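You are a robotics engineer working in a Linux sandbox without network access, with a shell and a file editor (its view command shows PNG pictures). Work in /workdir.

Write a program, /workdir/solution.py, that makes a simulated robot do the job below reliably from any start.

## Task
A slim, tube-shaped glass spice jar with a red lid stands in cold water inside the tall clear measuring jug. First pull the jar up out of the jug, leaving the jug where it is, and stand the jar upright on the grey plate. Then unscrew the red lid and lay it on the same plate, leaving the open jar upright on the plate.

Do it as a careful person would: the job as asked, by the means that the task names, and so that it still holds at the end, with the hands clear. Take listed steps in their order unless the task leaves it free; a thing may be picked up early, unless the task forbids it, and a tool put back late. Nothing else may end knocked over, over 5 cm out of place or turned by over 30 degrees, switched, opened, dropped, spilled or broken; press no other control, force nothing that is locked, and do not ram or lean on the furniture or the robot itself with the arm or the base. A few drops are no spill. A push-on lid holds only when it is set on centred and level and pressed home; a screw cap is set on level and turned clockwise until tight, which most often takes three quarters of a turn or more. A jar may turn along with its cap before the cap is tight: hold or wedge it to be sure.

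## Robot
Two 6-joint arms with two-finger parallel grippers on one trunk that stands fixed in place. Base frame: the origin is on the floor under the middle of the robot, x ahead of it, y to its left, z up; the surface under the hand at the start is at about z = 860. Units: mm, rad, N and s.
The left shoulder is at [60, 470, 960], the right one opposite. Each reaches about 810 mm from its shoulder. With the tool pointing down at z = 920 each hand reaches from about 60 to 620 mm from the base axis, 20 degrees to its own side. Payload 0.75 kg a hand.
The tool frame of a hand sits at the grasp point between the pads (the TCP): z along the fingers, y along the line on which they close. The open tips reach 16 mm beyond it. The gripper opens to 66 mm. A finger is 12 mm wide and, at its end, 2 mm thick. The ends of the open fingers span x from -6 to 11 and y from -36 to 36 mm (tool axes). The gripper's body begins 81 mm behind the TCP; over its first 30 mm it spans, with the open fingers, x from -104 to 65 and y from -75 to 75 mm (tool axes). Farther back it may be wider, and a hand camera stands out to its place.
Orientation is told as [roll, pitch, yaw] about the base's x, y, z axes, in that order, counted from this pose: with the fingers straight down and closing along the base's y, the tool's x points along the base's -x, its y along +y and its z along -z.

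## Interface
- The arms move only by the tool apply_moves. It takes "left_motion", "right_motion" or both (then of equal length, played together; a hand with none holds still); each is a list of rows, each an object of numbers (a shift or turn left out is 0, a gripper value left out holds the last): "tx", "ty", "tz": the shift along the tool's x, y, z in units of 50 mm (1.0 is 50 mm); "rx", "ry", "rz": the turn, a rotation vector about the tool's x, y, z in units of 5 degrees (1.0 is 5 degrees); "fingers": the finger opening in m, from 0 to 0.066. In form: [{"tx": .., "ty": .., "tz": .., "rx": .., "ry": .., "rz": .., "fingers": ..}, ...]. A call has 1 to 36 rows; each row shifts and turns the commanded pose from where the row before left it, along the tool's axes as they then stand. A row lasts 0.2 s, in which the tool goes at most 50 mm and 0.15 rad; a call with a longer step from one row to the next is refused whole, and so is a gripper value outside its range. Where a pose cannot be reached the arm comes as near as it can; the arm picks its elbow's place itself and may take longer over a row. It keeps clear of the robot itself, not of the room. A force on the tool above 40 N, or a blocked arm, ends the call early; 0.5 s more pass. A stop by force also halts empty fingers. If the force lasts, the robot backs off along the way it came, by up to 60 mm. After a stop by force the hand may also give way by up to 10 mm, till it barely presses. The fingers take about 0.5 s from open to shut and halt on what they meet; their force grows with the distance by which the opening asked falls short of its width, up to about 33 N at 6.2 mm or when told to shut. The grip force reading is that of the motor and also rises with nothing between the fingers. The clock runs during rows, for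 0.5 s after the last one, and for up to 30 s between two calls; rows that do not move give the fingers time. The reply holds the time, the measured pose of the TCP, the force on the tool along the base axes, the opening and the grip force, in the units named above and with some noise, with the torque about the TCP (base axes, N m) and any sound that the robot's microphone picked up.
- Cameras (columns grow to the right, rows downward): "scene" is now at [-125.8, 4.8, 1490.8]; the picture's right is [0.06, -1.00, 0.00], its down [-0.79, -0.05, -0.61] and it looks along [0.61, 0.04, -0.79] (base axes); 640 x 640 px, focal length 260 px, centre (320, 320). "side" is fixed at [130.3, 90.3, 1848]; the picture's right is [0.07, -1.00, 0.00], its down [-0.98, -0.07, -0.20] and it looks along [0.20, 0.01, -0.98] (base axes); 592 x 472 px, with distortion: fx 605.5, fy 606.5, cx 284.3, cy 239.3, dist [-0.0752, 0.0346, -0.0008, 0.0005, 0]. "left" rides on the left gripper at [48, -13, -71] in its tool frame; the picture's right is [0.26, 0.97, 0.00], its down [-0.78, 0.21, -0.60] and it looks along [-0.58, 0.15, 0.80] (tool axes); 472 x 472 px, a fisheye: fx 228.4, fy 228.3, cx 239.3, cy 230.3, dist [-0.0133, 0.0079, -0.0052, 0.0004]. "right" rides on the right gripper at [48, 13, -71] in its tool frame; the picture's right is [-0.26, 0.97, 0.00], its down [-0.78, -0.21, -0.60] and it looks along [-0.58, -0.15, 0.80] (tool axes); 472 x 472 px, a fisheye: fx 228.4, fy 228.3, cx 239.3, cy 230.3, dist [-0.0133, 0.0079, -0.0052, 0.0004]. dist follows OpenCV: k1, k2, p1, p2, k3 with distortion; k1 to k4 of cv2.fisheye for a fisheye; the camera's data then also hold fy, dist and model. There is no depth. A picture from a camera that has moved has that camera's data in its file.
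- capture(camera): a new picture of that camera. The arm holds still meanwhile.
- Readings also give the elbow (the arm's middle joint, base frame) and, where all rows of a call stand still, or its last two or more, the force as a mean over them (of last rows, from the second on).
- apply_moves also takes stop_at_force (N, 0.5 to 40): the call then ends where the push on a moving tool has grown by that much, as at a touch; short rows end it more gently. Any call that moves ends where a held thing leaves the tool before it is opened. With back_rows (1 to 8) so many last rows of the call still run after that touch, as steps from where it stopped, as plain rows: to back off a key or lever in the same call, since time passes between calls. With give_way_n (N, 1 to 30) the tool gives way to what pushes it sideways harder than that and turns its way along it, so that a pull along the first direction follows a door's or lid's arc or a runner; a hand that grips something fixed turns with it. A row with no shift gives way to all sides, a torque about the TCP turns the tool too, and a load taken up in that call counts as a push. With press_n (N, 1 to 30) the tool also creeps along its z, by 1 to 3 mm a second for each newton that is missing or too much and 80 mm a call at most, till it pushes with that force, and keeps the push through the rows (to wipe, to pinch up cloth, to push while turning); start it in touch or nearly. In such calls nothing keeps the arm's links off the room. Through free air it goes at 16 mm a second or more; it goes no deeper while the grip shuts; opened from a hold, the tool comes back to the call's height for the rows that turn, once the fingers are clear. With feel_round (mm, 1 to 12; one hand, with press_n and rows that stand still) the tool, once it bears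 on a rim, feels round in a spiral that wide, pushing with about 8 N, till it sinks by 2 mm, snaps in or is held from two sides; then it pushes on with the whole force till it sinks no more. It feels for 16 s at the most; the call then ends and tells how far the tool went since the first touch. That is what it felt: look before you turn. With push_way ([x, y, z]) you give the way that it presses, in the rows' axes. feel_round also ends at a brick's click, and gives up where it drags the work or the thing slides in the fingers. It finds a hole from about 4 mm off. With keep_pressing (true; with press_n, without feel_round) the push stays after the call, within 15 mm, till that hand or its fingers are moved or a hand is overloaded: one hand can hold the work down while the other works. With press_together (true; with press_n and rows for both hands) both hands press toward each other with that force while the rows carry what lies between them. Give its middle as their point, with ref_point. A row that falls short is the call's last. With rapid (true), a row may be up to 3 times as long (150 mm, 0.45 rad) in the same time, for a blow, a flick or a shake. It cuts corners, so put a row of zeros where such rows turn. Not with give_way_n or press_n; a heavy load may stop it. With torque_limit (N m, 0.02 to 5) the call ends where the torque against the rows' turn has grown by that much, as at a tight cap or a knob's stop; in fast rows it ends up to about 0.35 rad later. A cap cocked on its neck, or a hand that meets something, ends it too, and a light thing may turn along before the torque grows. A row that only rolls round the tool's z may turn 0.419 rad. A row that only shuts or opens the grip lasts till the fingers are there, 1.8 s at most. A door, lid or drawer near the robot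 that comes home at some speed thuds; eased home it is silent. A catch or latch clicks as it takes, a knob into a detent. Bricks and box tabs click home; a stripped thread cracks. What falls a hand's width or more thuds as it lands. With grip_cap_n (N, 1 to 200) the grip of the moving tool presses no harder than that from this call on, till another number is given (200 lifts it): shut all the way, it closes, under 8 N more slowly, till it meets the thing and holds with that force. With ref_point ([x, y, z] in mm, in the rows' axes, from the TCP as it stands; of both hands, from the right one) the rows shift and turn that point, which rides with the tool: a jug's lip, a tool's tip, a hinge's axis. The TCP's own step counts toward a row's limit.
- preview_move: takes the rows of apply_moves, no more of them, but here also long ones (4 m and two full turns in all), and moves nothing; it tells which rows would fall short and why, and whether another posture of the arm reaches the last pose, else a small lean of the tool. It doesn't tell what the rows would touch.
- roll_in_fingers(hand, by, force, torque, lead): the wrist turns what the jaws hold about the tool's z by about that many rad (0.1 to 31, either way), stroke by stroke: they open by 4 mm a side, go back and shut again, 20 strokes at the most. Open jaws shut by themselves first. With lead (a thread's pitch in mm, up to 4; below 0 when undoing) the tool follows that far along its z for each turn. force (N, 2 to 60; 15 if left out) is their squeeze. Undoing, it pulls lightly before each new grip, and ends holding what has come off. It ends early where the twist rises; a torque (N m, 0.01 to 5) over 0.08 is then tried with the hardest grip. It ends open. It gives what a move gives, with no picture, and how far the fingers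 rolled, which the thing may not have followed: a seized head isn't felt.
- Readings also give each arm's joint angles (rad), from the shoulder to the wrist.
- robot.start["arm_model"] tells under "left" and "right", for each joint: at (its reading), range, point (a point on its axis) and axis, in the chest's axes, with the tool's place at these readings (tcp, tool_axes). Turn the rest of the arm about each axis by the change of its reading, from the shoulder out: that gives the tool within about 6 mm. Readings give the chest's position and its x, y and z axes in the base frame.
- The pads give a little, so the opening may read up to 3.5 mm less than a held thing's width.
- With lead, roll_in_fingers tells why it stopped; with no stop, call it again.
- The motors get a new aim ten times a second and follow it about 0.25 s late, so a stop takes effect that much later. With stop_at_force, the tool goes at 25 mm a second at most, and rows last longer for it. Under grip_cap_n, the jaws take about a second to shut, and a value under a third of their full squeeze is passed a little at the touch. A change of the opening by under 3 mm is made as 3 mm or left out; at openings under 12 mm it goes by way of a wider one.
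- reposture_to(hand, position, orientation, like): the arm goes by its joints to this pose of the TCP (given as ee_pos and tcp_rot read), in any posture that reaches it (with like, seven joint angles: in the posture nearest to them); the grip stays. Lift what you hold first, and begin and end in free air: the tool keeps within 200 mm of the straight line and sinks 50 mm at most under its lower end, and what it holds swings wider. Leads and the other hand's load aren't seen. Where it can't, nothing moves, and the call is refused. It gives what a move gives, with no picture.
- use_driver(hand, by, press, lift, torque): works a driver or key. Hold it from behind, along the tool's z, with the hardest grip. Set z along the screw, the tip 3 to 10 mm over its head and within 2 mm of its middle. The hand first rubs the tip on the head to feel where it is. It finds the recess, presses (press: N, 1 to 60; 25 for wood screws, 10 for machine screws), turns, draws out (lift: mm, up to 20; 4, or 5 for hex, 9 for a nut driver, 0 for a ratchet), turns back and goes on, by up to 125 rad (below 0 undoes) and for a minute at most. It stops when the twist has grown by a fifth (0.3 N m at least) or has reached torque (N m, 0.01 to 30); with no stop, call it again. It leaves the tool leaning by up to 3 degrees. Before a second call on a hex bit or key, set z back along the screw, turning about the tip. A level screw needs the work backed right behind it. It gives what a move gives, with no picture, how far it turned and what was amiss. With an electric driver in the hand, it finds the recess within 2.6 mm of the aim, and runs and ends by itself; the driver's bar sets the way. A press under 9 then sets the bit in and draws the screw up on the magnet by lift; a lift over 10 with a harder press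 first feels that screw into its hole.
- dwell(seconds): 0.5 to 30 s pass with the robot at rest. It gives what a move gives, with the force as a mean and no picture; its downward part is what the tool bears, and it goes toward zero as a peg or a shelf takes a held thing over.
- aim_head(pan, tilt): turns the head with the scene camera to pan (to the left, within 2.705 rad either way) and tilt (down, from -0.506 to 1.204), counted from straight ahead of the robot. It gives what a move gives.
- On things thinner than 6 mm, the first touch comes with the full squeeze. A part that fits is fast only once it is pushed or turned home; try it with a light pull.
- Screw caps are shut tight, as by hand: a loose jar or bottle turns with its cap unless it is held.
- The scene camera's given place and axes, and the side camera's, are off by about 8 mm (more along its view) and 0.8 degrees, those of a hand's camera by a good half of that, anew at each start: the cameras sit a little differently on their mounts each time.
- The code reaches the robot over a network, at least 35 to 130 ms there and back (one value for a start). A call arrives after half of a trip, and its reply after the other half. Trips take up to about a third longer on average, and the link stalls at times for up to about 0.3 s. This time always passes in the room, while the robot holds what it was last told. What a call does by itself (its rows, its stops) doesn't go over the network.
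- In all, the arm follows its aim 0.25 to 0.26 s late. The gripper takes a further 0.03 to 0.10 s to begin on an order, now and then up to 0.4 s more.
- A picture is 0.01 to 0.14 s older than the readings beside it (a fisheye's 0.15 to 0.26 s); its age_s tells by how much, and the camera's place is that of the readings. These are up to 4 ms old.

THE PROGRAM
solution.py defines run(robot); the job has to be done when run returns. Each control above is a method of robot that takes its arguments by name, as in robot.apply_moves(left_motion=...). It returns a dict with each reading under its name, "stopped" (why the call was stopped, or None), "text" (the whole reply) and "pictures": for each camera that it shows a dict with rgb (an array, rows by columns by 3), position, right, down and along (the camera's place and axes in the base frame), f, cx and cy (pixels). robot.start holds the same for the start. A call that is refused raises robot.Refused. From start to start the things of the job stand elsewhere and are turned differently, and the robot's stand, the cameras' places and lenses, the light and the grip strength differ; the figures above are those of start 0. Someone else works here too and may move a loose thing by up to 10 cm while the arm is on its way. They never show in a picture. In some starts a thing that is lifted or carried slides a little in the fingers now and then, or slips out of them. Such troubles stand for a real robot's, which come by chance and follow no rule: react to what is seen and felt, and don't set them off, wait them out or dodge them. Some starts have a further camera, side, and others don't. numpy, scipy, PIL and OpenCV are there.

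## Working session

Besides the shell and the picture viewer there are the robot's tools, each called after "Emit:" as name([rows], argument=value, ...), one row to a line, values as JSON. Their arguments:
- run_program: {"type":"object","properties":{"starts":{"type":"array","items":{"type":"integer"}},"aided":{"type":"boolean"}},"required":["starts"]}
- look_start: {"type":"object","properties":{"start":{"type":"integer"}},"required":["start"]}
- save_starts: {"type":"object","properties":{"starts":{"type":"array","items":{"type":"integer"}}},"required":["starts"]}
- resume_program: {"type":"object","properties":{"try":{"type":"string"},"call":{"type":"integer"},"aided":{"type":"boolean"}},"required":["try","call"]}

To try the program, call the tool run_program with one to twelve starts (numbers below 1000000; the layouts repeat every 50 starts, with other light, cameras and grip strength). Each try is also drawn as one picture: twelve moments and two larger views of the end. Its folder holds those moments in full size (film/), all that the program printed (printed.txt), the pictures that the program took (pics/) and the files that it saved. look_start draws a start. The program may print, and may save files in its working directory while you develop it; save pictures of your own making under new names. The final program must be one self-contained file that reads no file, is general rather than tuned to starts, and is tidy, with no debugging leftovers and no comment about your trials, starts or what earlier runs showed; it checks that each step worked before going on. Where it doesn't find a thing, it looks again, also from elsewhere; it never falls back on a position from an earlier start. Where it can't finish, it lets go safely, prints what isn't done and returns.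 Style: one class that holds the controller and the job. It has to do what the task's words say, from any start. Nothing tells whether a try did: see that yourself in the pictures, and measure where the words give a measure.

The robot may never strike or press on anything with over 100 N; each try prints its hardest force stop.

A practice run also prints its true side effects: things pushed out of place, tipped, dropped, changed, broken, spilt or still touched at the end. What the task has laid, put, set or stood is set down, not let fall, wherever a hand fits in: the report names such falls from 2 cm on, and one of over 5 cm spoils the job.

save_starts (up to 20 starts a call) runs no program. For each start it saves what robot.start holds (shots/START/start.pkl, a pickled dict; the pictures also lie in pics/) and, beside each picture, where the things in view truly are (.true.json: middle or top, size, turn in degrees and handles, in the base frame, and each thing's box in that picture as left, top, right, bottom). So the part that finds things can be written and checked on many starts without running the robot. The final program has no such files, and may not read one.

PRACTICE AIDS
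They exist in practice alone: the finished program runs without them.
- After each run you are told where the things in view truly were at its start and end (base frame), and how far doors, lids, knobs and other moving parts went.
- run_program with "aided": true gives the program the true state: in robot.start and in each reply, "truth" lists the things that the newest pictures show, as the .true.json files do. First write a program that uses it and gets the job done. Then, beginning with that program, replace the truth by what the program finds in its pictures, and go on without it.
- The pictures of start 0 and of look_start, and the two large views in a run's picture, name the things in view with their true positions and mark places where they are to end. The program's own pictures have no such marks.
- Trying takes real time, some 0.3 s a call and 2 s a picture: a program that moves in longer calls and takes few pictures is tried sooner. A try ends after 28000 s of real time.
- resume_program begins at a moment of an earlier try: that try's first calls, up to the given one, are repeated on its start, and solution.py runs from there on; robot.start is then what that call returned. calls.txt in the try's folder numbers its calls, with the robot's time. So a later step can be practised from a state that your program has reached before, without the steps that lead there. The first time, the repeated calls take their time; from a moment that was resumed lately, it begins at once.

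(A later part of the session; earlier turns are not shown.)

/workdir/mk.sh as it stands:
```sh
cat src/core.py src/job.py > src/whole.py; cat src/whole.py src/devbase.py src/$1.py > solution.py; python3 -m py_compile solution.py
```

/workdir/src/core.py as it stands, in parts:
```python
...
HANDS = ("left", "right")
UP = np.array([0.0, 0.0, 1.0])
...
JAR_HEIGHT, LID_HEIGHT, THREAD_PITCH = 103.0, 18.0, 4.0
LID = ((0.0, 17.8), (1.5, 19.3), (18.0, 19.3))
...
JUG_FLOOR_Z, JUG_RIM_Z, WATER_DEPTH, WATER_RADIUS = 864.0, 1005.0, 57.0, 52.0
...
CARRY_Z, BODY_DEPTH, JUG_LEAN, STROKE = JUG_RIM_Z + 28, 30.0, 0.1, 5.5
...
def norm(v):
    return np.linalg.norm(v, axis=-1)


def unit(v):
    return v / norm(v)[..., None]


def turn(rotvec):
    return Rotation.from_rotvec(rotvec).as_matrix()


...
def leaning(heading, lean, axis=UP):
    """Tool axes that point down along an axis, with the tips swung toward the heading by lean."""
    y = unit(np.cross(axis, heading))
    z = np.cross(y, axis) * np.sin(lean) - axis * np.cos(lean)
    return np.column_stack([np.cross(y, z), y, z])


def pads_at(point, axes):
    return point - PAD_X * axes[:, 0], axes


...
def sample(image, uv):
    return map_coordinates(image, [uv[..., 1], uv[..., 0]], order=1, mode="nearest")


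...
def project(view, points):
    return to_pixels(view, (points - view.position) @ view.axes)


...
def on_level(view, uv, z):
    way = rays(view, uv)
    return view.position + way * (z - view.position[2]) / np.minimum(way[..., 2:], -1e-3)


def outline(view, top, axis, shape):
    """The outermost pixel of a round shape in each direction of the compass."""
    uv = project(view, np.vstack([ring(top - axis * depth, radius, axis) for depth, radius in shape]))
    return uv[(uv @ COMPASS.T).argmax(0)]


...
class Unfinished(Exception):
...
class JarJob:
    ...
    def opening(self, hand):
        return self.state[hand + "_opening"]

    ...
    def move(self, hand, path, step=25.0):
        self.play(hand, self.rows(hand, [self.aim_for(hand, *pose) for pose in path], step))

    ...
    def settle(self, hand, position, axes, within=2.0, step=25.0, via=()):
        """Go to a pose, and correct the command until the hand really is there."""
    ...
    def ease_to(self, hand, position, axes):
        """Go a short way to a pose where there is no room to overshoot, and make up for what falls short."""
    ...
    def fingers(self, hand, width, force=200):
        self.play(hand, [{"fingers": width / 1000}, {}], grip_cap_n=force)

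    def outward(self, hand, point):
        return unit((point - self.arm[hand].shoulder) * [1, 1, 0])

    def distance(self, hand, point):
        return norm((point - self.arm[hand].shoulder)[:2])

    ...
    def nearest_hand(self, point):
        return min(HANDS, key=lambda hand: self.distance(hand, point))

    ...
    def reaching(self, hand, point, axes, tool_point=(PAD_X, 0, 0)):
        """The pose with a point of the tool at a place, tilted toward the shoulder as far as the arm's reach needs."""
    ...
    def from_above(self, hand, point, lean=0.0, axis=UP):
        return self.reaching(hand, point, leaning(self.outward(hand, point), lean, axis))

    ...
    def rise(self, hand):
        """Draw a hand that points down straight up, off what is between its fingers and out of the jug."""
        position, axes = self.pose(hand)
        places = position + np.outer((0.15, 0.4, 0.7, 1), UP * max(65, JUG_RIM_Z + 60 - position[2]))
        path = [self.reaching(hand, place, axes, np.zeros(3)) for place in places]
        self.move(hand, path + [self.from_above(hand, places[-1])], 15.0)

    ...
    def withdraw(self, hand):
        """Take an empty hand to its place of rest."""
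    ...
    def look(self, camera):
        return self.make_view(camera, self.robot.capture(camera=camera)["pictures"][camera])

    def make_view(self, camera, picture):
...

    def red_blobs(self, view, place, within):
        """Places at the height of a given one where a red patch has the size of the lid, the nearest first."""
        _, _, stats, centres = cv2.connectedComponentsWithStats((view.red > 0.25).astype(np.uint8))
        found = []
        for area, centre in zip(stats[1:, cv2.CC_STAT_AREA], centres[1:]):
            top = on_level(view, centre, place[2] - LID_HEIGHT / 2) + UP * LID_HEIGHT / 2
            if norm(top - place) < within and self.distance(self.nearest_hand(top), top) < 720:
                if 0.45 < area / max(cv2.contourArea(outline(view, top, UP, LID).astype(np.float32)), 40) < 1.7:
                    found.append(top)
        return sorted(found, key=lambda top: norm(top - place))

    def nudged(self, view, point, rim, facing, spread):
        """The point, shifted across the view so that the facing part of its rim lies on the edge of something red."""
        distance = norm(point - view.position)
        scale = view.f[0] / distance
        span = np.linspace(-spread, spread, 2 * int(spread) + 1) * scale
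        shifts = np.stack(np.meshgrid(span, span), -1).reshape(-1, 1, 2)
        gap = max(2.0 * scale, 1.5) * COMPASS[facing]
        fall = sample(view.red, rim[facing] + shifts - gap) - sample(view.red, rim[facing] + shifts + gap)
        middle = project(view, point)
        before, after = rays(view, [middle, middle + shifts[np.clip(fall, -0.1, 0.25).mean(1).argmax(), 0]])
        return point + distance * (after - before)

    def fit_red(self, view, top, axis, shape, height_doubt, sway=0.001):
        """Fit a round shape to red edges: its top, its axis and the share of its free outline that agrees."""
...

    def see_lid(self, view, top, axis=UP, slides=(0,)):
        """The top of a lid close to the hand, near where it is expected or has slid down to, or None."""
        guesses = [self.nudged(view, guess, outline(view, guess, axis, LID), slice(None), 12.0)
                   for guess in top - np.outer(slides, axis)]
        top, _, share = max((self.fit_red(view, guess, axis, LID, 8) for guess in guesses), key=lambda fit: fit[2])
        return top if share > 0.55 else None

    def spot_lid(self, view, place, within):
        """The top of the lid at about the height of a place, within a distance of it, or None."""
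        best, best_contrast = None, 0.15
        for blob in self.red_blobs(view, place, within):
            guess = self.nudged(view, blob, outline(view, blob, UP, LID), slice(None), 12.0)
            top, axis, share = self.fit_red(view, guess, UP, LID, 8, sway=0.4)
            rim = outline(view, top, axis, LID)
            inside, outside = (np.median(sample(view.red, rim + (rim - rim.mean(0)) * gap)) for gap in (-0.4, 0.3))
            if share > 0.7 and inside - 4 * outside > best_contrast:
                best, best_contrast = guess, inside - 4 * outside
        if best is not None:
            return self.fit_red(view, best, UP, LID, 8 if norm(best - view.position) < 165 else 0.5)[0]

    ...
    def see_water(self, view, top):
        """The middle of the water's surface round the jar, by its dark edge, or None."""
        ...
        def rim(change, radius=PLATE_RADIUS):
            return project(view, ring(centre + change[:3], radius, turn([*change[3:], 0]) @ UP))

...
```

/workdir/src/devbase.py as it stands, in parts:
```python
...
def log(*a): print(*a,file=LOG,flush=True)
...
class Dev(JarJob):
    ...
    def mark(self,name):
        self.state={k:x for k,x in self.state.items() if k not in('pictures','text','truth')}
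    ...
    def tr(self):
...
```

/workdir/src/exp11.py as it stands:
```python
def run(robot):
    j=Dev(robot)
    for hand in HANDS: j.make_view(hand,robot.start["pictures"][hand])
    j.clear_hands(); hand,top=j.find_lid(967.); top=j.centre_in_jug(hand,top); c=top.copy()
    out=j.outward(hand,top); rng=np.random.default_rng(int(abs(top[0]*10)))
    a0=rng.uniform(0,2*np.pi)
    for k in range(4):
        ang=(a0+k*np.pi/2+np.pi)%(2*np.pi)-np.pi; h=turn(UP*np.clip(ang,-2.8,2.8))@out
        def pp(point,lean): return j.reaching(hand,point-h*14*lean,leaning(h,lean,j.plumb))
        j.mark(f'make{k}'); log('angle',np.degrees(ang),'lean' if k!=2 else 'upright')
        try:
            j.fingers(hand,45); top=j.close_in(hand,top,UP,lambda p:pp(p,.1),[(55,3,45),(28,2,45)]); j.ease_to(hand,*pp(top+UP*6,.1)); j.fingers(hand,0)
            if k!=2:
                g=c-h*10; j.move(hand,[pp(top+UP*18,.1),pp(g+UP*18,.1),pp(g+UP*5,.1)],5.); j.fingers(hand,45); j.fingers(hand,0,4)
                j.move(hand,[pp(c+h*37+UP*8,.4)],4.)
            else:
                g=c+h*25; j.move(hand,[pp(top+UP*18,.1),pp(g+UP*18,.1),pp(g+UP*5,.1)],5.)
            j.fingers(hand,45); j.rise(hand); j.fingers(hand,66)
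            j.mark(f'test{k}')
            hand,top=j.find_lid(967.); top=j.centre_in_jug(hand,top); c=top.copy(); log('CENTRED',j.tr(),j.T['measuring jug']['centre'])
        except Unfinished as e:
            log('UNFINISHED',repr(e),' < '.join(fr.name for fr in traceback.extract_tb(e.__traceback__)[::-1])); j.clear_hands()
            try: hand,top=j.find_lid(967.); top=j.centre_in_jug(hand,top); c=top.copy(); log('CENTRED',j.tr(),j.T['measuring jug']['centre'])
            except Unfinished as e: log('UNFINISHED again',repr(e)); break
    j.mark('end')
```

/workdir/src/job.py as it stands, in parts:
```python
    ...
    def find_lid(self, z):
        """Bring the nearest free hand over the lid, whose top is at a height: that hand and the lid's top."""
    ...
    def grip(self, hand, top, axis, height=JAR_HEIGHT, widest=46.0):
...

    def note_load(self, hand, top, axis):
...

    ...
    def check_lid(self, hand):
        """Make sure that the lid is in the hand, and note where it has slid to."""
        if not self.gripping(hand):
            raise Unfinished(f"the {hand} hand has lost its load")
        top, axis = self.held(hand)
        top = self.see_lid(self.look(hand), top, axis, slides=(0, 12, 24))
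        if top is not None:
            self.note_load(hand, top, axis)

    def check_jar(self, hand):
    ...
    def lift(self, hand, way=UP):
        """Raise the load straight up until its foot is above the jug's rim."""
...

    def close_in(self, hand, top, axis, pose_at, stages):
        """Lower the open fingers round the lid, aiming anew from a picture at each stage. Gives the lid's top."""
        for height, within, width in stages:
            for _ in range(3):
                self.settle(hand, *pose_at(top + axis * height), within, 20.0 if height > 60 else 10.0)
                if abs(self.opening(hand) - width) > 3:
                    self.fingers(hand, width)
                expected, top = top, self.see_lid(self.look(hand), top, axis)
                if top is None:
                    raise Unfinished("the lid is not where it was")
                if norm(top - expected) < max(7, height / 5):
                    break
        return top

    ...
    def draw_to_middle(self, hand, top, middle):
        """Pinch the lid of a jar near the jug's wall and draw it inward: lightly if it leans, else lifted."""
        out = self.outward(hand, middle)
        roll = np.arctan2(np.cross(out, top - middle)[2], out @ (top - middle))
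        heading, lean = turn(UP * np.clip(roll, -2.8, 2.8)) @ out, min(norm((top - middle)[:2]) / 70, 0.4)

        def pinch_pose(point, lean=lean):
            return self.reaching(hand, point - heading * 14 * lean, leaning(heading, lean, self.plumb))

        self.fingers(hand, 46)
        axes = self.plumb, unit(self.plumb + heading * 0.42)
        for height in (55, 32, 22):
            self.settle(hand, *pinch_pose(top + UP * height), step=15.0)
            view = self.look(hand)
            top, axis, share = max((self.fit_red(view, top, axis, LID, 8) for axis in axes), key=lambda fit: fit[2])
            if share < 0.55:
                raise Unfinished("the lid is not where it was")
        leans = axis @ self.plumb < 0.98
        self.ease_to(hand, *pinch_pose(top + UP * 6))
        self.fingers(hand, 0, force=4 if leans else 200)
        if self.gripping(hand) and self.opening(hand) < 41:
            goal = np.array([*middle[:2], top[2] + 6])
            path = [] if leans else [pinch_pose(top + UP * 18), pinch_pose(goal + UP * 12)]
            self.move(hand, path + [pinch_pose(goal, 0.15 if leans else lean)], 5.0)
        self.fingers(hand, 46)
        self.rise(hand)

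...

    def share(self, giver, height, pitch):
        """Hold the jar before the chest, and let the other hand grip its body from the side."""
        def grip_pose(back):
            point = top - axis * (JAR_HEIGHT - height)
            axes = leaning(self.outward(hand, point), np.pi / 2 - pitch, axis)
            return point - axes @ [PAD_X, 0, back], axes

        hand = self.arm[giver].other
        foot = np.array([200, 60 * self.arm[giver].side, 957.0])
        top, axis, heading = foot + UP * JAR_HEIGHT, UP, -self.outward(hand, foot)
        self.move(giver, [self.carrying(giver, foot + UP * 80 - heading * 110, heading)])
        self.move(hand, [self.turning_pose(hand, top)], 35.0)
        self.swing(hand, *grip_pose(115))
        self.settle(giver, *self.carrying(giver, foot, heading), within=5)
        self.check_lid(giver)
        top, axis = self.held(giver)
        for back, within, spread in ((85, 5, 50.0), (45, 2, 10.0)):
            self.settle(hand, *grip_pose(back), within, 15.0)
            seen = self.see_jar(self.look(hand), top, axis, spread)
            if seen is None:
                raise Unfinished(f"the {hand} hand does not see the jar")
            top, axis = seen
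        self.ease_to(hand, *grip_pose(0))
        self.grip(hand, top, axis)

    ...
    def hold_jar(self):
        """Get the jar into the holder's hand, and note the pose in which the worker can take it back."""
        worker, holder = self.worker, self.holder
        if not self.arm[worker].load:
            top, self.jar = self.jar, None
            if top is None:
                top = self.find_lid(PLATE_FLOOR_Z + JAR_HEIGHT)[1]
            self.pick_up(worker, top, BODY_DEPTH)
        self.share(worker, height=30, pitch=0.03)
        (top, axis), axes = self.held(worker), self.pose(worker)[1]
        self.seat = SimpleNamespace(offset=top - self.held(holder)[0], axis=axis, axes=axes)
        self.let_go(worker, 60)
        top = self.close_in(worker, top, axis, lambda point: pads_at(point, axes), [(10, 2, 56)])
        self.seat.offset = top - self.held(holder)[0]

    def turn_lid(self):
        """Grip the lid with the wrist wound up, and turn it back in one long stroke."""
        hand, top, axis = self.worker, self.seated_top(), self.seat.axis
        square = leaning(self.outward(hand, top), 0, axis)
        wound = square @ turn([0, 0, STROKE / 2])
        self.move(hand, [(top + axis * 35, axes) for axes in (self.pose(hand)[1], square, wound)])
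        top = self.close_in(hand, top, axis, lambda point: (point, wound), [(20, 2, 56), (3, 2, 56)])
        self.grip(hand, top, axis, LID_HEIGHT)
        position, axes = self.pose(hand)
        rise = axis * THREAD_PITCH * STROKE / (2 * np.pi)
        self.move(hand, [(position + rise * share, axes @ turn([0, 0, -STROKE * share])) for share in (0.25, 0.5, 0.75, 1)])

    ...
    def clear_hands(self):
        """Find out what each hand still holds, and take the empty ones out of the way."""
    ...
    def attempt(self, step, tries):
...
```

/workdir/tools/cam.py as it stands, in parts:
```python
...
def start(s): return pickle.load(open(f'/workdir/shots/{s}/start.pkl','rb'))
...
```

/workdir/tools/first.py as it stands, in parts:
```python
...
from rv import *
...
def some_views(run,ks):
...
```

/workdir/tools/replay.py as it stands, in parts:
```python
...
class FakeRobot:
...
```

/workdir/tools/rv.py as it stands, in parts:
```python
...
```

```bash
cd /workdir && cat > /tmp/t4.py <<'E'
import sys,glob,time; sys.path.insert(0,'tools'); sys.path.insert(0,'src')
from first import *
ims=[]
def crop(v,t,r=40):
    c=project(v,np.array(t,float)).astype(int); a=np.pad(v.rgb[:,:,::-1].astype(np.uint8),((r,r),(r,r),(0,0)))[c[1]:c[1]+2*r,c[0]:c[0]+2*r]
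    return cv2.resize(a,(280,280),interpolation=cv2.INTER_CUBIC)
for s,cam,t in ((0,'scene',(381,200,958)),(5,'scene',(408,100,958)),(10,'scene',(440,191,958)),(22,'scene',(410,150,958)),(31,'scene',(490,166,958)),(2,'side',(490,214,958)),(1,'side',(440,190,958))):
    st=shot(s); j=JarJob(FakeRobot(st)); v=j.make_view(cam,st['pictures'][cam]); ims.append(crop(v,t))
v=some_views('runs/025_start2',[5])[0]; ims.append(crop(v,v.T['lid']['centre']))
v=some_views('runs/025_start39',[22])[0]; ims.append(crop(v,v.T['lid']['centre'],90))
v=some_views('runs/025_start8',[13])[0]; ims.append(crop(v,v.T['lid']['centre'],40))
cv2.imwrite('out/m.png',np.vstack([np.hstack(ims[:5]),np.hstack(ims[5:])]))
E
python3 /tmp/t4.py
```

```text
(no output)
```

View /workdir/out/m.png

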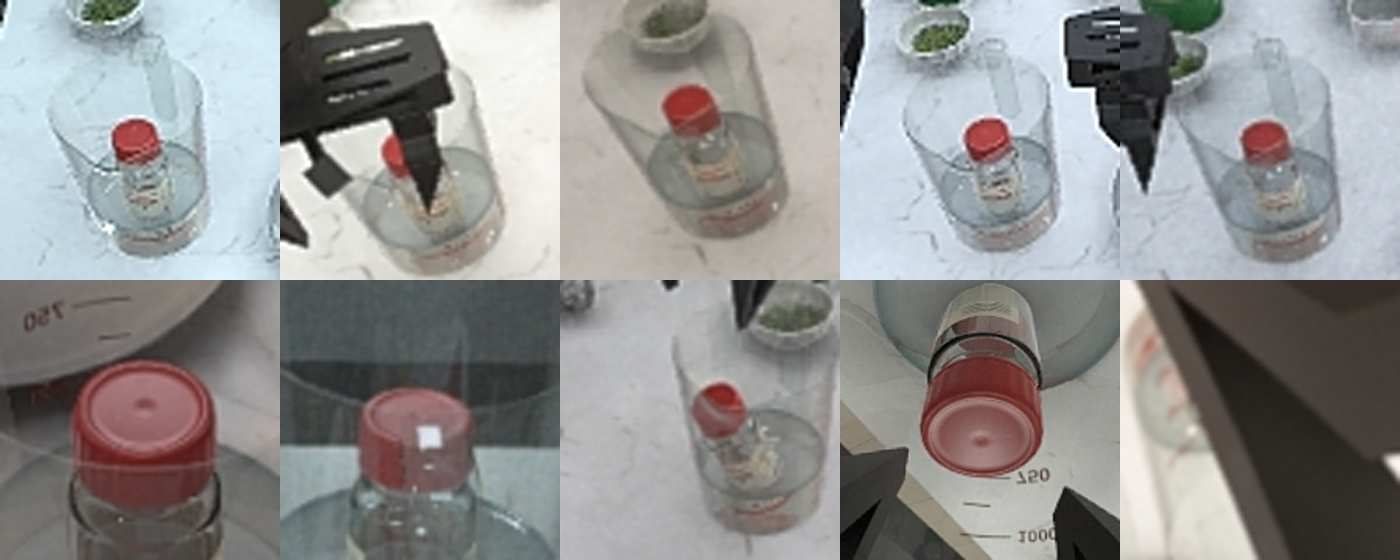

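```bash
cd /workdir && cat > /tmp/t5.py <<'E'
import sys,glob,time; sys.path.insert(0,'tools'); sys.path.insert(0,'src')
from first import *
np.set_printoptions(precision=2)
def ev(v,t,name):
    j=v.j; t=np.array(t,float)+UP*9
    c=project(v,t-UP*9); print(name,'rgb',cv2.GaussianBlur(v.rgb,(0,0),1)[int(c[1]),int(c[0])],'red',sample(v.red,c[None]),'blobs',len(j.red_blobs(v,t,60)), 'median rgb',np.median(v.rgb.reshape(-1,3),0))
    for b in j.red_blobs(v,t,60):
        g=j.nudged(v,b,outline(v,b,UP,LID),slice(None),12.)
        top,axis,share=j.fit_red(v,g,UP,LID,8,sway=.4); rim=outline(v,top,axis,LID)
        print('   ',share,[np.median(sample(v.red,rim+(rim-rim.mean(0))*gap)) for gap in (-.4,.3)],j.fit_red(v,g,UP,LID,.5)[2])
for s,cam,t in ((0,'scene',(381,200,958)),(22,'scene',(410,150,958)),(31,'scene',(490,166,958)),(2,'side',(490,214,958)),(1,'side',(440,190,958))):
    st=shot(s); j=JarJob(FakeRobot(st)); v=j.make_view(cam,st['pictures'][cam]); v.j=j; ev(v,t,(s,cam))
v=some_views('runs/025_start2',[5])[0]; ev(v,v.T['lid']['centre'],'025_2')
v=some_views('runs/025_start39',[22])[0]; ev(v,v.T['lid']['centre'],'025_39')
E
python3 /tmp/t5.py
```

```text
(0, 'scene') rgb [171.42  76.51  76.77] red [0.41] blobs 1 median rgb [138. 147. 143.]
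    0.6833333333333333 [np.float32(0.4294464), np.float32(0.0)] 0.5666666666666667
(22, 'scene') rgb [172.58  71.43  72.73] red [0.43] blobs 1 median rgb [150. 153. 151.]
    0.5833333333333334 [np.float32(0.3899294), np.float32(0.0)] 0.45
(31, 'scene') rgb [150.42  61.4   62.91] red [0.36] blobs 1 median rgb [103. 101. 102.]
    0.6666666666666666 [np.float32(0.3146155), np.float32(0.0)] 0.4666666666666667
(2, 'side') rgb [155.43 107.95 111.61] red [0.11] blobs 1 median rgb [108.  93.  85.]
    1.0 [np.float32(0.13412476), np.float32(0.006978304)] 1.0
(1, 'side') rgb [148.77 123.15 126.96] red [0.] blobs 0 median rgb [120. 124. 119.]
025_2 rgb [118.24  86.09  86.11] red [0.21] blobs 0 median rgb [111. 101.  93.]
025_39 rgb [136.04  93.98  90.8 ] red [0.22] blobs 0 median rgb [75. 65. 61.]
```

```bash
cd /workdir && python3 - <<'E'
c=open('src/core.py').read()
a=c.index("    def red_blobs("); b=c.index("    def nudged(")
c=c[:a]+'''    def red_blobs(self, view, place, within):
        """Places at the height of a given one where a red patch has the size of the lid, the nearest first."""
        found = []
        for level in (0.25, 0.12):
            for patch in cv2.findContours((view.red > level).astype(np.uint8), cv2.RETR_LIST, cv2.CHAIN_APPROX_NONE)[0]:
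                hull = cv2.moments(cv2.convexHull(patch))
                if hull["m00"] > 25:
                    centre = np.array([hull["m10"], hull["m01"]]) / hull["m00"]
                    top = on_level(view, centre, place[2] - LID_HEIGHT / 2) + UP * LID_HEIGHT / 2
                    area = cv2.contourArea(outline(view, top, UP, LID).astype(np.float32))
                    if 0.4 * area < hull["m00"] < 1.7 * area and all(norm(top - other) > 8 for other in found):
                        found.append(top)
        found = [top for top in found if norm(top - place) < within and self.distance(self.nearest_hand(top), top) < 720]
        return sorted(found, key=lambda top: norm(top - place))

'''+c[b:]
c=c.replace("best, best_contrast = None, 0.15","best, best_score = None, 1.15")
c=c.replace('''            if share > 0.7 and inside - 4 * outside > best_contrast:
                best, best_contrast = guess, inside - 4 * outside
''','''            score = share + 2 * inside - 8 * outside
            if score > best_score:
                best, best_score = guess, score
''')
c=c.replace("for gap in (-0.4, 0.3))","for gap in (-0.25, 0.3))")
open('src/core.py','w').write(c)
E
sh mk.sh full; python3 /tmp/t3.py 2>&1 | tail -60
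```

```text
(1, 'side', None, [440.0, 190.0, 958.0], 0.2774360179901123)
(5, 'scene', None, [408.0, 100.0, 958.0], 2.260502576828003)
(10, 'scene', array([480., 202., 967.]), [440.0, 191.0, 958.0], 1.679443597793579)
80 8.567001104354858
301
runs/025_start8 13 right test0 None [417.  33. 957.] 414.0
runs/025_start8 26 right test0 None [417.  33. 957.] 406.0
runs/025_start2 41 right test3 None [526. 227. 942.] 590.0
runs/025_start2 45 right test3 None [526. 227. 942.] 493.0
```

```bash
cd /workdir && sed -i 's/np.clip(roll, -2.8, 2.8)/np.clip(roll, -2.5, 2.5)/' src/job.py && sed -i 's/np.clip(ang,-2.8,2.8)/np.clip(ang,-2.5,2.5)/' src/exp11.py && sh mk.sh exp11
```

```text
(no output)
```

Emit:
run_program(starts=[8,2,17,21], aided=true)

```text
start 8: the program ran to its end; ended at 84 s after 44 calls; force stops 0; side effects: saffron jar tipped; picture: runs/026_start8/film.png
truly, at the start (base frame, mm): saffron jar middle [440.0, 59.0, 914.0], turned -90.0 degrees; side plate middle [387.0, -175.0, 870.0], turned -114.0 degrees; lid middle [440.0, 59.0, 958.0], turned -90.0 degrees; measuring jug middle [455.0, 59.0, 932.0], turned 0.0 degrees
truly, at the end (base frame, mm): saffron jar middle [441.0, 84.0, 911.0], turned -85.0 degrees; side plate middle [387.0, -175.0, 870.0], turned -114.0 degrees; lid middle [472.0, 94.0, 941.0], turned -85.0 degrees; measuring jug middle [457.0, 83.0, 932.0], turned 0.0 degrees; dish of chopped pistachios middle [650.0, 200.0, 875.0], turned -90.0 degrees; utensil drawer middle [513.0, 60.0, 742.0], slid to 0.0 (shut 0.0, open 340.0); pinch bowl middle [713.0, -11.0, 881.0], turned -90.0 degrees; pestle middle [630.0, 359.0, 879.0], turned -82.0 degrees; ramekin of semolina middle [770.0, 210.0, 883.0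], turned -90.0 degrees; fluted ramekin middle [787.0, 20.0, 879.0], turned -90.0 degrees; mixing bowl middle [750.0, -200.0, 919.0], turned -90.0 degrees
truly, parts that move: utensil drawer slides from 0 (shut) to 340 (open) mm: 0 at the start, 0 to 0 on the way, 0 at the end

start 2: the program ran to its end; ended at 174 s after 96 calls; force stops 0; side effects: saffron jar tipped; picture: runs/026_start2/film.png
truly, at the start (base frame, mm): saffron jar middle [490.0, 214.0, 914.0], turned -90.0 degrees; side plate middle [459.0, 11.0, 870.0], turned 11.0 degrees; lid middle [490.0, 214.0, 958.0], turned -90.0 degrees; measuring jug middle [505.0, 214.0, 932.0], turned 0.0 degrees; linen drawer middle [563.0, -570.0, 742.0], slid to 0.0 (shut 0.0, open 340.0); spatula middle [730.0, -435.0, 864.0], turned -8.0 degrees; dish of chopped pistachios middle [700.0, 250.0, 875.0], turned -90.0 degrees; teaspoon middle [740.0, -495.0, 867.0], turned -5.0 degrees; utensil drawer middle [563.0, 110.0, 742.0], slid to 0.0 (shut 0.0, open 340.0); nankhatai round middle [700.0, -755.0, 873.0], turned 10.0 degrees; pestle middle [680.0, 514.0, 879.0], turned -82.0 degrees
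truly, at the end (base frame, mm): saffron jar middle [492.0, 206.0, 911.0], turned -39.0 degrees; side plate middle [459.0, 11.0, 870.0], turned 11.0 degrees; lid middle [487.0, 238.0, 942.0], turned -39.0 degrees; measuring jug middle [506.0, 210.0, 932.0], turned 11.0 degrees; dish of chopped pistachios middle [700.0, 250.0, 875.0], turned -90.0 degrees; utensil drawer middle [563.0, 110.0, 742.0], slid to 0.0 (shut 0.0, open 340.0); ramekin of semolina middle [820.0, 260.0, 883.0], turned -90.0 degrees; pestle middle [680.0, 514.0, 879.0], turned -82.0 degrees; pinch bowl middle [763.0, 39.0, 881.0], turned -90.0 degrees; fluted ramekin middle [837.0, 70.0, 879.0], turned -90.0 degrees; mortar middle [840.0, 450.0, 905.0], turned -90.0 degrees
truly, parts that move: linen drawer slides from 0 (shut) to 340 (open) mm: 0 at the start, 0 to 0 on the way, 0 at the end; utensil drawer slides from 0 (shut) to 340 (open) mm: 0 at the start, 0 to 0 on the way, 0 at the end

start 17: the program ran to its end; ended at 276 s after 161 calls; force stops 0; side effects: saffron jar tipped; picture: runs/026_start17/film.png
truly, at the start (base frame, mm): saffron jar middle [490.0, 250.0, 914.0], turned -90.0 degrees; side plate middle [457.0, -13.0, 870.0], turned -44.0 degrees; lid middle [490.0, 250.0, 958.0], turned -90.0 degrees; measuring jug middle [505.0, 250.0, 932.0], turned 0.0 degrees; dish of chopped pistachios middle [700.0, 300.0, 875.0], turned -90.0 degrees; pestle middle [680.0, 550.0, 879.0], turned -82.0 degrees
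truly, at the end (base frame, mm): saffron jar middle [494.0, 253.0, 911.0], turned -81.0 degrees; side plate middle [457.0, -13.0, 870.0], turned -44.0 degrees; lid middle [527.0, 254.0, 942.0], turned -81.0 degrees; measuring jug middle [510.0, 249.0, 932.0], turned -8.0 degrees; dish of chopped pistachios middle [700.0, 300.0, 875.0], turned -90.0 degrees; utensil drawer middle [563.0, 160.0, 742.0], slid to 0.0 (shut 0.0, open 340.0); pinch bowl middle [763.0, 89.0, 881.0], turned -90.0 degrees; ramekin of semolina middle [820.0, 310.0, 883.0], turned -90.0 degrees; pestle middle [680.0, 550.0, 879.0], turned -82.0 degrees; fluted ramekin middle [837.0, 120.0, 879.0], turned -90.0 degrees; mortar middle [840.0, 500.0, 905.0], turned -90.0 degrees
truly, parts that move: utensil drawer slides from 0 (shut) to 340 (open) mm: 0 at the start, 0 to 0 on the way, 0 at the end

start 21: the program ran to its end; ended at 338 s after 188 calls; force stops 0; side effects: measuring jug was pushed out of place; measuring jug was to be left alone; picture: runs/026_start21/film.png
truly, at the start (base frame, mm): saffron jar middle [390.0, 82.0, 914.0], turned -90.0 degrees; side plate middle [328.0, -228.0, 870.0], turned 75.0 degrees; lid middle [390.0, 82.0, 958.0], turned -90.0 degrees; measuring jug middle [405.0, 82.0, 932.0], turned 0.0 degrees; utensil drawer middle [463.0, 110.0, 742.0], slid to 0.0 (shut 0.0, open 340.0); dish of chopped pistachios middle [600.0, 250.0, 875.0], turned -90.0 degrees
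truly, at the end (base frame, mm): saffron jar middle [321.0, 86.0, 914.0], turned -148.0 degrees; side plate middle [328.0, -228.0, 870.0], turned 75.0 degrees; lid middle [321.0, 86.0, 958.0], turned -148.0 degrees; measuring jug middle [341.0, 82.0, 932.0], turned -11.0 degrees; utensil drawer middle [463.0, 110.0, 742.0], slid to 0.0 (shut 0.0, open 340.0); dish of chopped pistachios middle [600.0, 250.0, 875.0], turned -90.0 degrees; pinch bowl middle [663.0, 39.0, 881.0], turned -90.0 degrees; pestle middle [580.0, 382.0, 879.0], turned -82.0 degrees; fluted ramekin middle [737.0, 70.0, 879.0], turned -90.0 degrees
truly, parts that move: utensil drawer slides from 0 (shut) to 340 (open) mm: 0 at the start, 0 to 0 on the way, 0 at the end
```

```bash
cd /workdir && for d in runs/026*; do echo == $d; grep "MARK t\|angle\|UNFIN\|STOP\|KEY\|CENTRED\|water\|rise left" $d/log.txt | sed 's/rise left [0-9.]* \[[^]]*\] z \(\[[^]]*\]\) .* op/rise \1 op/; s/| jar.*y-[0-9]*//' | cut -c1-150; done
```

```text
== runs/026_start17
     water [  1.5   1.5 -57. ]
angle 119.4560066005535 lean
   rise [  0.   23.7 -52.2] op 44.4 0.2 lid [488 285 959] t20 y-91 
== MARK test0 call 27 t 51.6
     water [  4.5 -28.5 -57. ]
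   rise [ -0.7  11.1 -56.2] op 45.2 0.0 lid [488 251 959] t0 y-94 
     water [ -1.5   1.5 -57. ]
CENTRED lid [489 252 958] t0 y-94  [501.0, 251.0, 932.0]
angle -150.54399339944652 lean
   rise [-20.9  -1.9 -53.3] op 45.0 0.0 lid [458 252 959] t0 y-87 
== MARK test1 call 62 t 117.5
     water [ 28.5   0.  -57. ]
   rise [-18.   -3.1 -54.3] op 45.6 0.1 lid [487 251 959] t0 y-91 
     water [ -3.   3. -57.]
CENTRED lid [487 251 958] t0 y-91  [497.0, 252.0, 932.0]
angle -60.543993399446514 upright
   rise [  1.5  -4.1 -57.1] op 44.6 0.1 lid [489 224 960] t3 y-89 
== MARK test2 call 94 t 173.9
     water [ -4.5  24.  -57. ]
   rise [  6.3 -17.2 -54.3] op 45.6 0.0 lid [488 245 960] t1 y-67 
     water [  1.5   6.  -57. ]
CENTRED lid [486 244 958] t0 y-67  [500.0, 247.0, 932.0]
angle 29.45600660055349 lean
   rise [ 21.8   3.4 -52.9] op 44.8 0.0 lid [528 247 956] t25 y-80 
== MARK test3 call 128 t 226.6
     water [-31.5   3.  -57. ]
   rise [ 10.2   1.2 -56.4] op 45.6 0.2 lid [527 254 942] t47 y-81 
     water None
UNFINISHED Unfinished('the jar is not seen in the jug') centre_in_jug < run
   rise [  5.   -2.2 -57. ] op 45.6 0.0 lid [527 254 942] t47 y-81 
     water None
UNFINISHED again Unfinished('the jar is not seen in the jug')
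== runs/026_start2
   rise [ -0.6   0.3 -57.3] op 66.0 0.0 lid [490 214 958] t0 y-90 
     water [  1.5   0.  -57. ]
angle -177.75185460036053 lean
   rise [-20.4  -2.1 -53.5] op 43.5 0.0 lid [470 209 959] t1 y-95 
== MARK test0 call 26 t 49.8
     water [ 19.5   4.5 -57. ]
   rise [-12.9  -3.9 -55.7] op 45.6 0.0 lid [490 213 958] t0 y-94 
     water [  1.5   1.5 -57. ]
CENTRED lid [490 213 958] t0 y-94  [505.0, 215.0, 932.0]
angle -87.75185460036053 lean
   rise [ -9.4 -19.  -53.2] op 44.5 0.1 lid [487 244 954] t30 y-53 
== MARK test1 call 60 t 113.4
     water [  0.  -31.5 -57. ]
   rise [  1.2   9.2 -56.5] op 45.6 0.1 lid [489 238 942] t47 y-38 
     water None
UNFINISHED Unfinished('the jar is not seen in the jug') centre_in_jug < run
   rise [  4.9  -3.  -57. ] op 45.9 0.2 lid [487 238 942] t47 y-39 
     water [ 15. -33. -57.]
UNFINISHED again Unfinished('the lid is not where it was')
== runs/026_start21
     water [ -3.  -3. -57.]
angle 126.26598794876507 lean
   rise [  4.1  16.9 -54.6] op 42.0 0.1 lid [423 101 961] t16 y-114 
== MARK test0 call 28 t 58.8
     water [-10.5 -10.5 -57. ]
   rise [  3.1   3.4 -57.1] op 46.1 0.0 lid [378  84 958] t0 y-104 
     water [  0.   0. -57.]
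CENTRED lid [378  84 958] t0 y-104  [397.0, 84.0, 932.0]
angle -143.7340120512349 lean
   rise [-24.4   3.  -51.8] op 40.1 0.1 lid [335  93 959] t22 y-115 
== MARK test1 call 66 t 131.2
     water [ 31.5  -3.  -57. ]
   rise [-10.7  -3.9 -56.2] op 46.3 0.4 lid [362  96 959] t4 y-120 
     water [ -3.   0. -57.]
CENTRED lid [359  91 958] t0 y-120  [377.0, 90.0, 932.0]
angle -53.73401205123497 upright
   rise [ -4.4  -8.7 -56.5] op 44.4 0.0 lid [345  55 960] t4 y-115 
== MARK test2 call 102 t 196.2
     water [  0.  24. -57.]
   rise [ -5.  -24.9 -51.3] op 45.8 0.1 lid [336  80 961] t3 y-114 
     water [  1.5   1.5 -57. ]
   rise [ -7.   -6.3 -56.5] op 46.1 0.0 lid [330  78 958] t0 y-122 
     water [  1.5  -1.5 -57. ]
CENTRED lid [330  78 958] t0 y-122  [352.0, 73.0, 932.0]
angle 36.26598794876513 lean
   rise [ 18.7  -7.4 -53.7] op 44.9 0.1 lid [367  63 956] t25 y-133 
== MARK test3 call 151 t 278.1
     water [-36.   9. -57.]
   rise [  5.   -5.6 -56.8] op 45.4 0.1 lid [311  90 960] t5 y-143 
     water [  6.   -7.5 -57. ]
   rise [-11.   -0.  -56.2] op 45.6 0.0 lid [321  86 958] t0 y-148 
     water [  0.  -3. -57.]
CENTRED lid [321  86 958] t0 y-148  [341.0, 82.0, 932.0]
== runs/026_start8
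     water [  3.    7.5 -57. ]
angle 100.40321903104409 lean
   rise [ 24.5  16.2 -49.2] op 37.1 0.0 lid [468  80 943] t47 y-94 
== MARK test0 call 26 t 59.3
     water None
UNFINISHED Unfinished('the jar is not seen in the jug') centre_in_jug < run
   rise [ 11.2  -9.9 -55.3] op 65.5 0.1 lid [472  94 941] t47 y-85 
     water None
UNFINISHED again Unfinished('the jar is not seen in the jug')
```

```bash
cd /workdir && sed -n '/MARK test3/,$p' runs/026_start17/log.txt | grep -v "  red " | cut -c1-200 | head -20;  sed -n '/MARK test1/,$p' runs/026_start2/log.txt | grep -v "  red "| cut -c1-200 | head -20; sed -n '/MARK test3/,$p' runs/026_start21/log.txt | grep -v "  red "| cut -c1-200 | head -24
```

```text
== MARK test3 call 128 t 226.6
  look #32 scene lid [527 248 956] t25 y-80 | jar [509 248 916] t25 y-80
   settle l [ 487.7  266.5 1077. ] [-0.4 -0.5 -0.4] lead [-2.2  0.5 -3.8]
  look #33 left lid [527 248 956] t25 y-80 | jar [509 248 916] t25 y-80
   settle l [ 527.6  247.5 1035.1] [-0.1 -0.3 -0.7] lead [-2.1  0.8 -3.1]
  look #34 left lid [527 248 956] t25 y-80 | jar [509 248 916] t25 y-80
     water [-31.5   3.  -57. ]
   settle l [ 526.7  249.  1014.3] [1.2 0.8 1.9] [-0.5  0.4  0.2] lead [-2.8 -0.3 -5.3]
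  look #35 left lid [527 248 956] t25 y-80 | jar [509 248 916] t25 y-80
   settle l [531.  247.9 995.4] [-0.1 -0.  -1.8] lead [-2.8 -0.3 -3.4]
  look #36 left lid [527 248 956] t25 y-80 | jar [509 248 916] t25 y-80
   settle l [530.6 247.3 986.3] [ 1.5 -1.8  2.3] [-1.2 -0.  -0.9] lead [-3.   1.6 -4.8]
  look #37 left lid [528 246 956] t25 y-81 | jar [509 247 916] t25 y-81
   MOVED measuring jug [511.0, 246.0, 932.0] [512.0, 245.0, 933.0] -10.0
   ease l [530.4 244.5 970.6] [-1.3  0.3  3.2] [-0.5 -0.4 -0.5] lead [-1.7  1.2 -8. ]
   MOVED measuring jug [511.0, 245.0, 932.0] [510.0, 248.0, 933.0] -8.0
   rise left 254.7 [499.  250.1 966.3] z [ 10.2   1.2 -56.4] F [-5.2, 3.1, 3.2] T [-0.04, -0.1, -0.03] op 45.6 0.2 lid [527 254 942] t47 y-81 | jar [494 253 911] t47 y-81
   settle l [ 499.2  248.9 1035.4] [ 0.3 -0.3 -4.1] lead [-2.   1.5 -3.9]
  look #38 left lid [527 254 942] t47 y-81 | jar [494 253 911] t47 y-81
     water None
== MARK test1 call 60 t 113.4
  look #14 scene lid [492 243 954] t30 y-38 | jar [492 221 915] t30 y-38
   settle l [ 477.   245.6 1077. ] [-0.6  0.  -0.5] lead [-0.7 -0.1 -5. ]
  look #15 left lid [492 243 954] t30 y-38 | jar [492 221 915] t30 y-38
   settle l [ 495.1  239.7 1033.4] [-0.4 -1.   0.1] lead [-0.3  0.9 -5.1]
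  look #16 left lid [492 243 954] t30 y-38 | jar [492 221 915] t30 y-38
     water [  0.  -31.5 -57. ]
   settle l [ 492.3  239.6 1018. ] [1.  0.4 0.5] lead [-1.3  0.5 -5.5]
  look #17 left lid [492 243 954] t30 y-38 | jar [492 221 915] t30 y-38
   settle l [492.3 245.4 991.8] [ 0.3 -1.4 -0. ] lead [-1.6  1.9 -5.5]
  look #18 left lid [492 243 954] t30 y-38 | jar [492 221 915] t30 y-38
   settle l [491.7 243.8 983.7] [-0.3  0.6  0.4] lead [-1.3  1.4 -5.9]
  look #19 left lid [492 243 954] t30 y-38 | jar [492 221 915] t30 y-38
   MOVED measuring jug [505.0, 213.0, 932.0] [504.0, 215.0, 933.0] 3.0
   ease l [491.6 244.  967.2] [-0.7 -0.6  3.5] [-0.3 -1.5  1.4] [-1.  -1.1 -2.2] lead [ -0.3   3.5 -10.8]
   MOVED measuring jug [504.0, 216.0, 934.0] [504.0, 217.0, 932.0] 2.0
   MOVED measuring jug [504.0, 217.0, 932.0] [508.0, 205.0, 932.0] 8.0
   MOVED measuring jug [508.0, 205.0, 932.0] [508.0, 209.0, 933.0] 11.0
   rise left 138.9 [492.7 215.  954.2] z [  1.2   9.2 -56.5] F [14.6, -8.5, 6.5] T [0.31, 0.42, 0.1] op 45.6 0.1 lid [489 238 942] t47 y-38 | jar [494 205 911] t47 y-38
   MOVED measuring jug [508.0, 209.0, 933.0] [506.0, 210.0, 932.0] 11.0
== MARK test3 call 151 t 278.1
  look #36 scene lid [367  63 956] t25 y-133 | jar [349  69 916] t25 y-133
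   settle l [ 362.   105.3 1077. ] [-0.4  2.4 -3.2] lead [-2.4 -0.7 -6.8]
  look #37 left lid [367  63 956] t25 y-133 | jar [349  69 916] t25 y-133
   settle l [ 356.5   61.2 1035.5] [-1.3 -0.7 -2.4] lead [-1.1  0.  -4.4]
  look #38 left lid [367  63 956] t25 y-133 | jar [349  69 916] t25 y-133
     water [-36.   9. -57.]
   settle l [ 355.9   67.7 1018.5] [1.  0.3 1.6] lead [-2.1 -0.3 -6. ]
  look #39 left lid [367  63 956] t25 y-133 | jar [349  69 916] t25 y-133
   settle l [362.7  69.2 993.5] [ 1.  -1.   1.4] lead [-3.1  0.7 -7.4]
  look #40 left lid [367  63 956] t25 y-133 | jar [349  69 916] t25 y-133
   settle l [366.6  69.1 984. ] [-0.6  0.2  1. ] lead [-2.5  0.5 -8.4]
  look #41 left lid [367  63 956] t25 y-133 | jar [349  69 916] t25 y-133
   ease l [367.5  69.6 968. ] [-1.4 -1.4  2.5] [-0.9 -1.7  1.8] [-0.5 -1.1 -0.5] lead [ -0.1   3.5 -12.8]
   MOVED measuring jug [353.0, 69.0, 933.0] [351.0, 69.0, 933.0] -20.0
   MOVED measuring jug [351.0, 69.0, 933.0] [346.0, 76.0, 933.0] -16.0
   MOVED measuring jug [346.0, 76.0, 933.0] [342.0, 80.0, 934.0] -11.0
   rise left 302.1 [330.1  83.  960.9] z [  5.   -5.6 -56.8] F [-5.5, 9.7, 0.1] T [-0.3, -0.13, -0.02] op 45.4 0.1 lid [311  90 960] t5 y-143 | jar [315  90 916] t5 y-143
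   MOVED measuring jug [342.0, 80.0, 934.0] [341.0, 82.0, 932.0] -11.0
   settle l [ 327.    75.9 1035.4] [ 1.8  4.4 -5.8] [ 0.2 -0.9  0.1] lead [-2.1 -0.  -7.2]
  look #42 left lid [316  90 958] t0 y-148 | jar [316  90 914] t0 y-148
     water [  6.   -7.5 -57. ]
   settle l [ 306.    94.2 1021.3] [ 1.7 -0.1 -0.4] lead [-3.8  0.1 -6.7]
  look #43 left lid [316  90 958] t0 y-148 | jar [316  90 914] t0 y-148
```

```bash
cd /workdir && cp src/job.py src/job_v4.py && cp src/core.py src/core_v4.py && python3 - <<'E'
c=open('src/core.py').read()
a=c.index("    def see_lid(self"); b=c.index("    def spot_lid(")
c=c[:a]+'''    def see_lid(self, view, guesses):
        """The top and the axis of a lid close to the hand, from the guess at them that fits best, or None."""
        fits = [self.fit_red(view, self.nudged(view, top, outline(view, top, axis, LID), slice(None), 12.0), axis, LID, 8)
                for top, axis in guesses]
        top, axis, share = max(fits, key=lambda fit: fit[2])
        return (top, axis) if share > 0.55 else None

'''+c[b:]
open('src/core.py','w').write(c)
j=open('src/job.py').read()
j=j.replace('''        top = self.see_lid(self.look(hand), top, axis, slides=(0, 12, 24))
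        if top is not None:
            self.note_load(hand, top, axis)
''','''        seen = self.see_lid(self.look(hand), [(top - axis * slide, axis) for slide in (0, 12, 24)])
        if seen:
            self.note_load(hand, *seen)
''')
a=j.index("    def close_in("); b=j.index("    def share(")
j=j[:a]+'''    def close_in(self, hand, top, axes, pose_at, stages):
        """Lower the open fingers round the lid, aiming anew from a picture at each stage. Gives its top and axis."""
        for height, within, width in stages:
            for _ in range(3):
                self.settle(hand, *pose_at(top + axes[0] * height), within, 20.0 if height > 60 else 10.0)
                if abs(self.opening(hand) - width) > 3:
                    self.fingers(hand, width)
                expected, seen = top, self.see_lid(self.look(hand), [(top, axis) for axis in axes])
                if seen is None:
                    raise Unfinished("the lid is not where it was")
                top = seen[0]
                if norm(top - expected) < max(7, height / 5):
                    break
        return seen

    def pick_up(self, hand, top, depth, height=JAR_HEIGHT):
        """Take the jar, or the loose lid, from above with the pads at a depth under its top, and lift it."""
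        farthest = self.plate + self.outward(hand, self.plate) * 35 + UP * 75
        lean = np.arccos(min(-self.from_above(hand, farthest)[1][2, 2], 1.0))
        top, _ = self.close_in(hand, top, [UP], lambda point: self.from_above(hand, point, lean), ((68, 5, 60), (22, 2, 60)))
        self.ease_to(hand, *self.from_above(hand, top - UP * depth, lean))
        self.grip(hand, top, UP, height)
        self.lift(hand)
        self.check_lid(hand)

    def look_into_jug(self, hand, top):
        """The lid's top, and how far it lies off the jug's middle."""
        self.settle(hand, *self.from_above(hand, top + UP * 68, JUG_LEAN), within=5)
        view = self.look(hand)
        top = self.spot_lid(view, top, 150)
        water = None if top is None else self.see_water(view, top)
        if water is None:
            raise Unfinished("the jar is not seen in the jug")
        if self.plumb is None:
            self.plumb = unit(top - water) if norm((top - water)[:2]) < 10 else UP
        self.jug = water + self.plumb * (WATER_DEPTH - JAR_HEIGHT)
        return top, (top - water - self.plumb * WATER_DEPTH) * [1, 1, 0]

    def pull_out(self, hand, top):
        """Take the jar by its lid, with the fingers narrow and leaning away from the jug's wall, and lift it out."""
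        def pose_at(point):
            return self.reaching(hand, point - offset / 7, leaning(heading, lean, self.plumb))

        top, offset = self.look_into_jug(hand, top)
        heading = self.outward(hand, top)
        if norm(offset) < 6:
            lean, axes, stages = JUG_LEAN, [self.plumb], ((26, 3, 53), (20, 2, 48), (10, 2, 43))
        else:
            roll = np.arctan2(np.cross(heading, offset)[2], heading @ offset)
            heading, lean = turn(UP * np.clip(roll, -2.5, 2.5)) @ heading, min(norm(offset) / 70, 0.4)
            axes = [unit(self.plumb + offset * tilt) for tilt in (0, 0.012, 0.018)]
            stages = (68, 5, 45), (32, 2, 45), (21, 1.5, 45)
        top, axis = self.close_in(hand, top, axes, pose_at, stages)
        self.ease_to(hand, *pose_at(top + self.plumb * (2 + 8 * lean)))
        self.grip(hand, top, axis, widest=40.5)
        self.lift(hand, unit(self.plumb - offset / 200))
        self.check_lid(hand)

'''+j[b:]
j=j.replace("top = self.close_in(worker, top, axis, lambda point: pads_at(point, axes), [(10, 2, 56)])","top, _ = self.close_in(worker, top, [axis], lambda point: pads_at(point, axes), [(10, 2, 56)])")
j=j.replace("top = self.close_in(hand, top, axis, lambda point: (point, wound), [(20, 2, 56), (3, 2, 56)])","top, _ = self.close_in(hand, top, [axis], lambda point: (point, wound), [(20, 2, 56), (3, 2, 56)])")
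open('src/job.py','w').write(j)
E
grep -n "self.jug" src/job.py
cat > src/exp12.py <<'E'
def make_state(j,ang,kind):
    hand,top=j.find_lid(967.); top,_=j.look_into_jug(hand,top); c=top.copy()
    h=turn(UP*np.clip(ang,-2.5,2.5))@j.outward(hand,top)
    def pp(point,lean): return j.reaching(hand,point-h*14*lean,leaning(h,lean,j.plumb))
    log('angle',np.degrees(ang),kind)
    j.fingers(hand,45); top,_=j.close_in(hand,top,[UP],lambda p:pp(p,.1),[(55,3,45),(28,2,45)]); j.ease_to(hand,*pp(top+UP*6,.1)); j.fingers(hand,0)
    if kind=='lean':
        g=c-h*10; j.move(hand,[pp(top+UP*18,.1),pp(g+UP*18,.1),pp(g+UP*5,.1)],5.); j.fingers(hand,45); j.fingers(hand,0,4)
        j.move(hand,[pp(c+h*35+UP*9,.3)],4.)
    else:
        g=c+h*kind; j.move(hand,[pp(top+UP*18,.1),pp(g+UP*18,.1),pp(g+UP*5,.1)],5.)
    j.fingers(hand,45); j.rise(hand); j.fingers(hand,66); j.withdraw(hand); j.jug=None
def run(robot):
    j=Dev(robot)
    for hand in HANDS: j.make_view(hand,robot.start["pictures"][hand])
    j.clear_hands()
    rng=np.random.default_rng(int(abs(robot.start['right_ee_pos'][0]*100)))
    j.mark('make'); make_state(j,rng.uniform(-np.pi,np.pi),['lean','lean',25,12][rng.integers(4)]); log('MADE',j.tr(),j.T['measuring jug']['centre'],j.T['measuring jug']['yaw'])
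    j.attempt(j.stand_jar,3)
    j.mark('end')
E
sh mk.sh exp12
```

```text
145:        self.jug = water + self.plumb * (WATER_DEPTH - JAR_HEIGHT)
296:        self.jug = None
425:                    spot = spot if self.jug is None else self.jug
```

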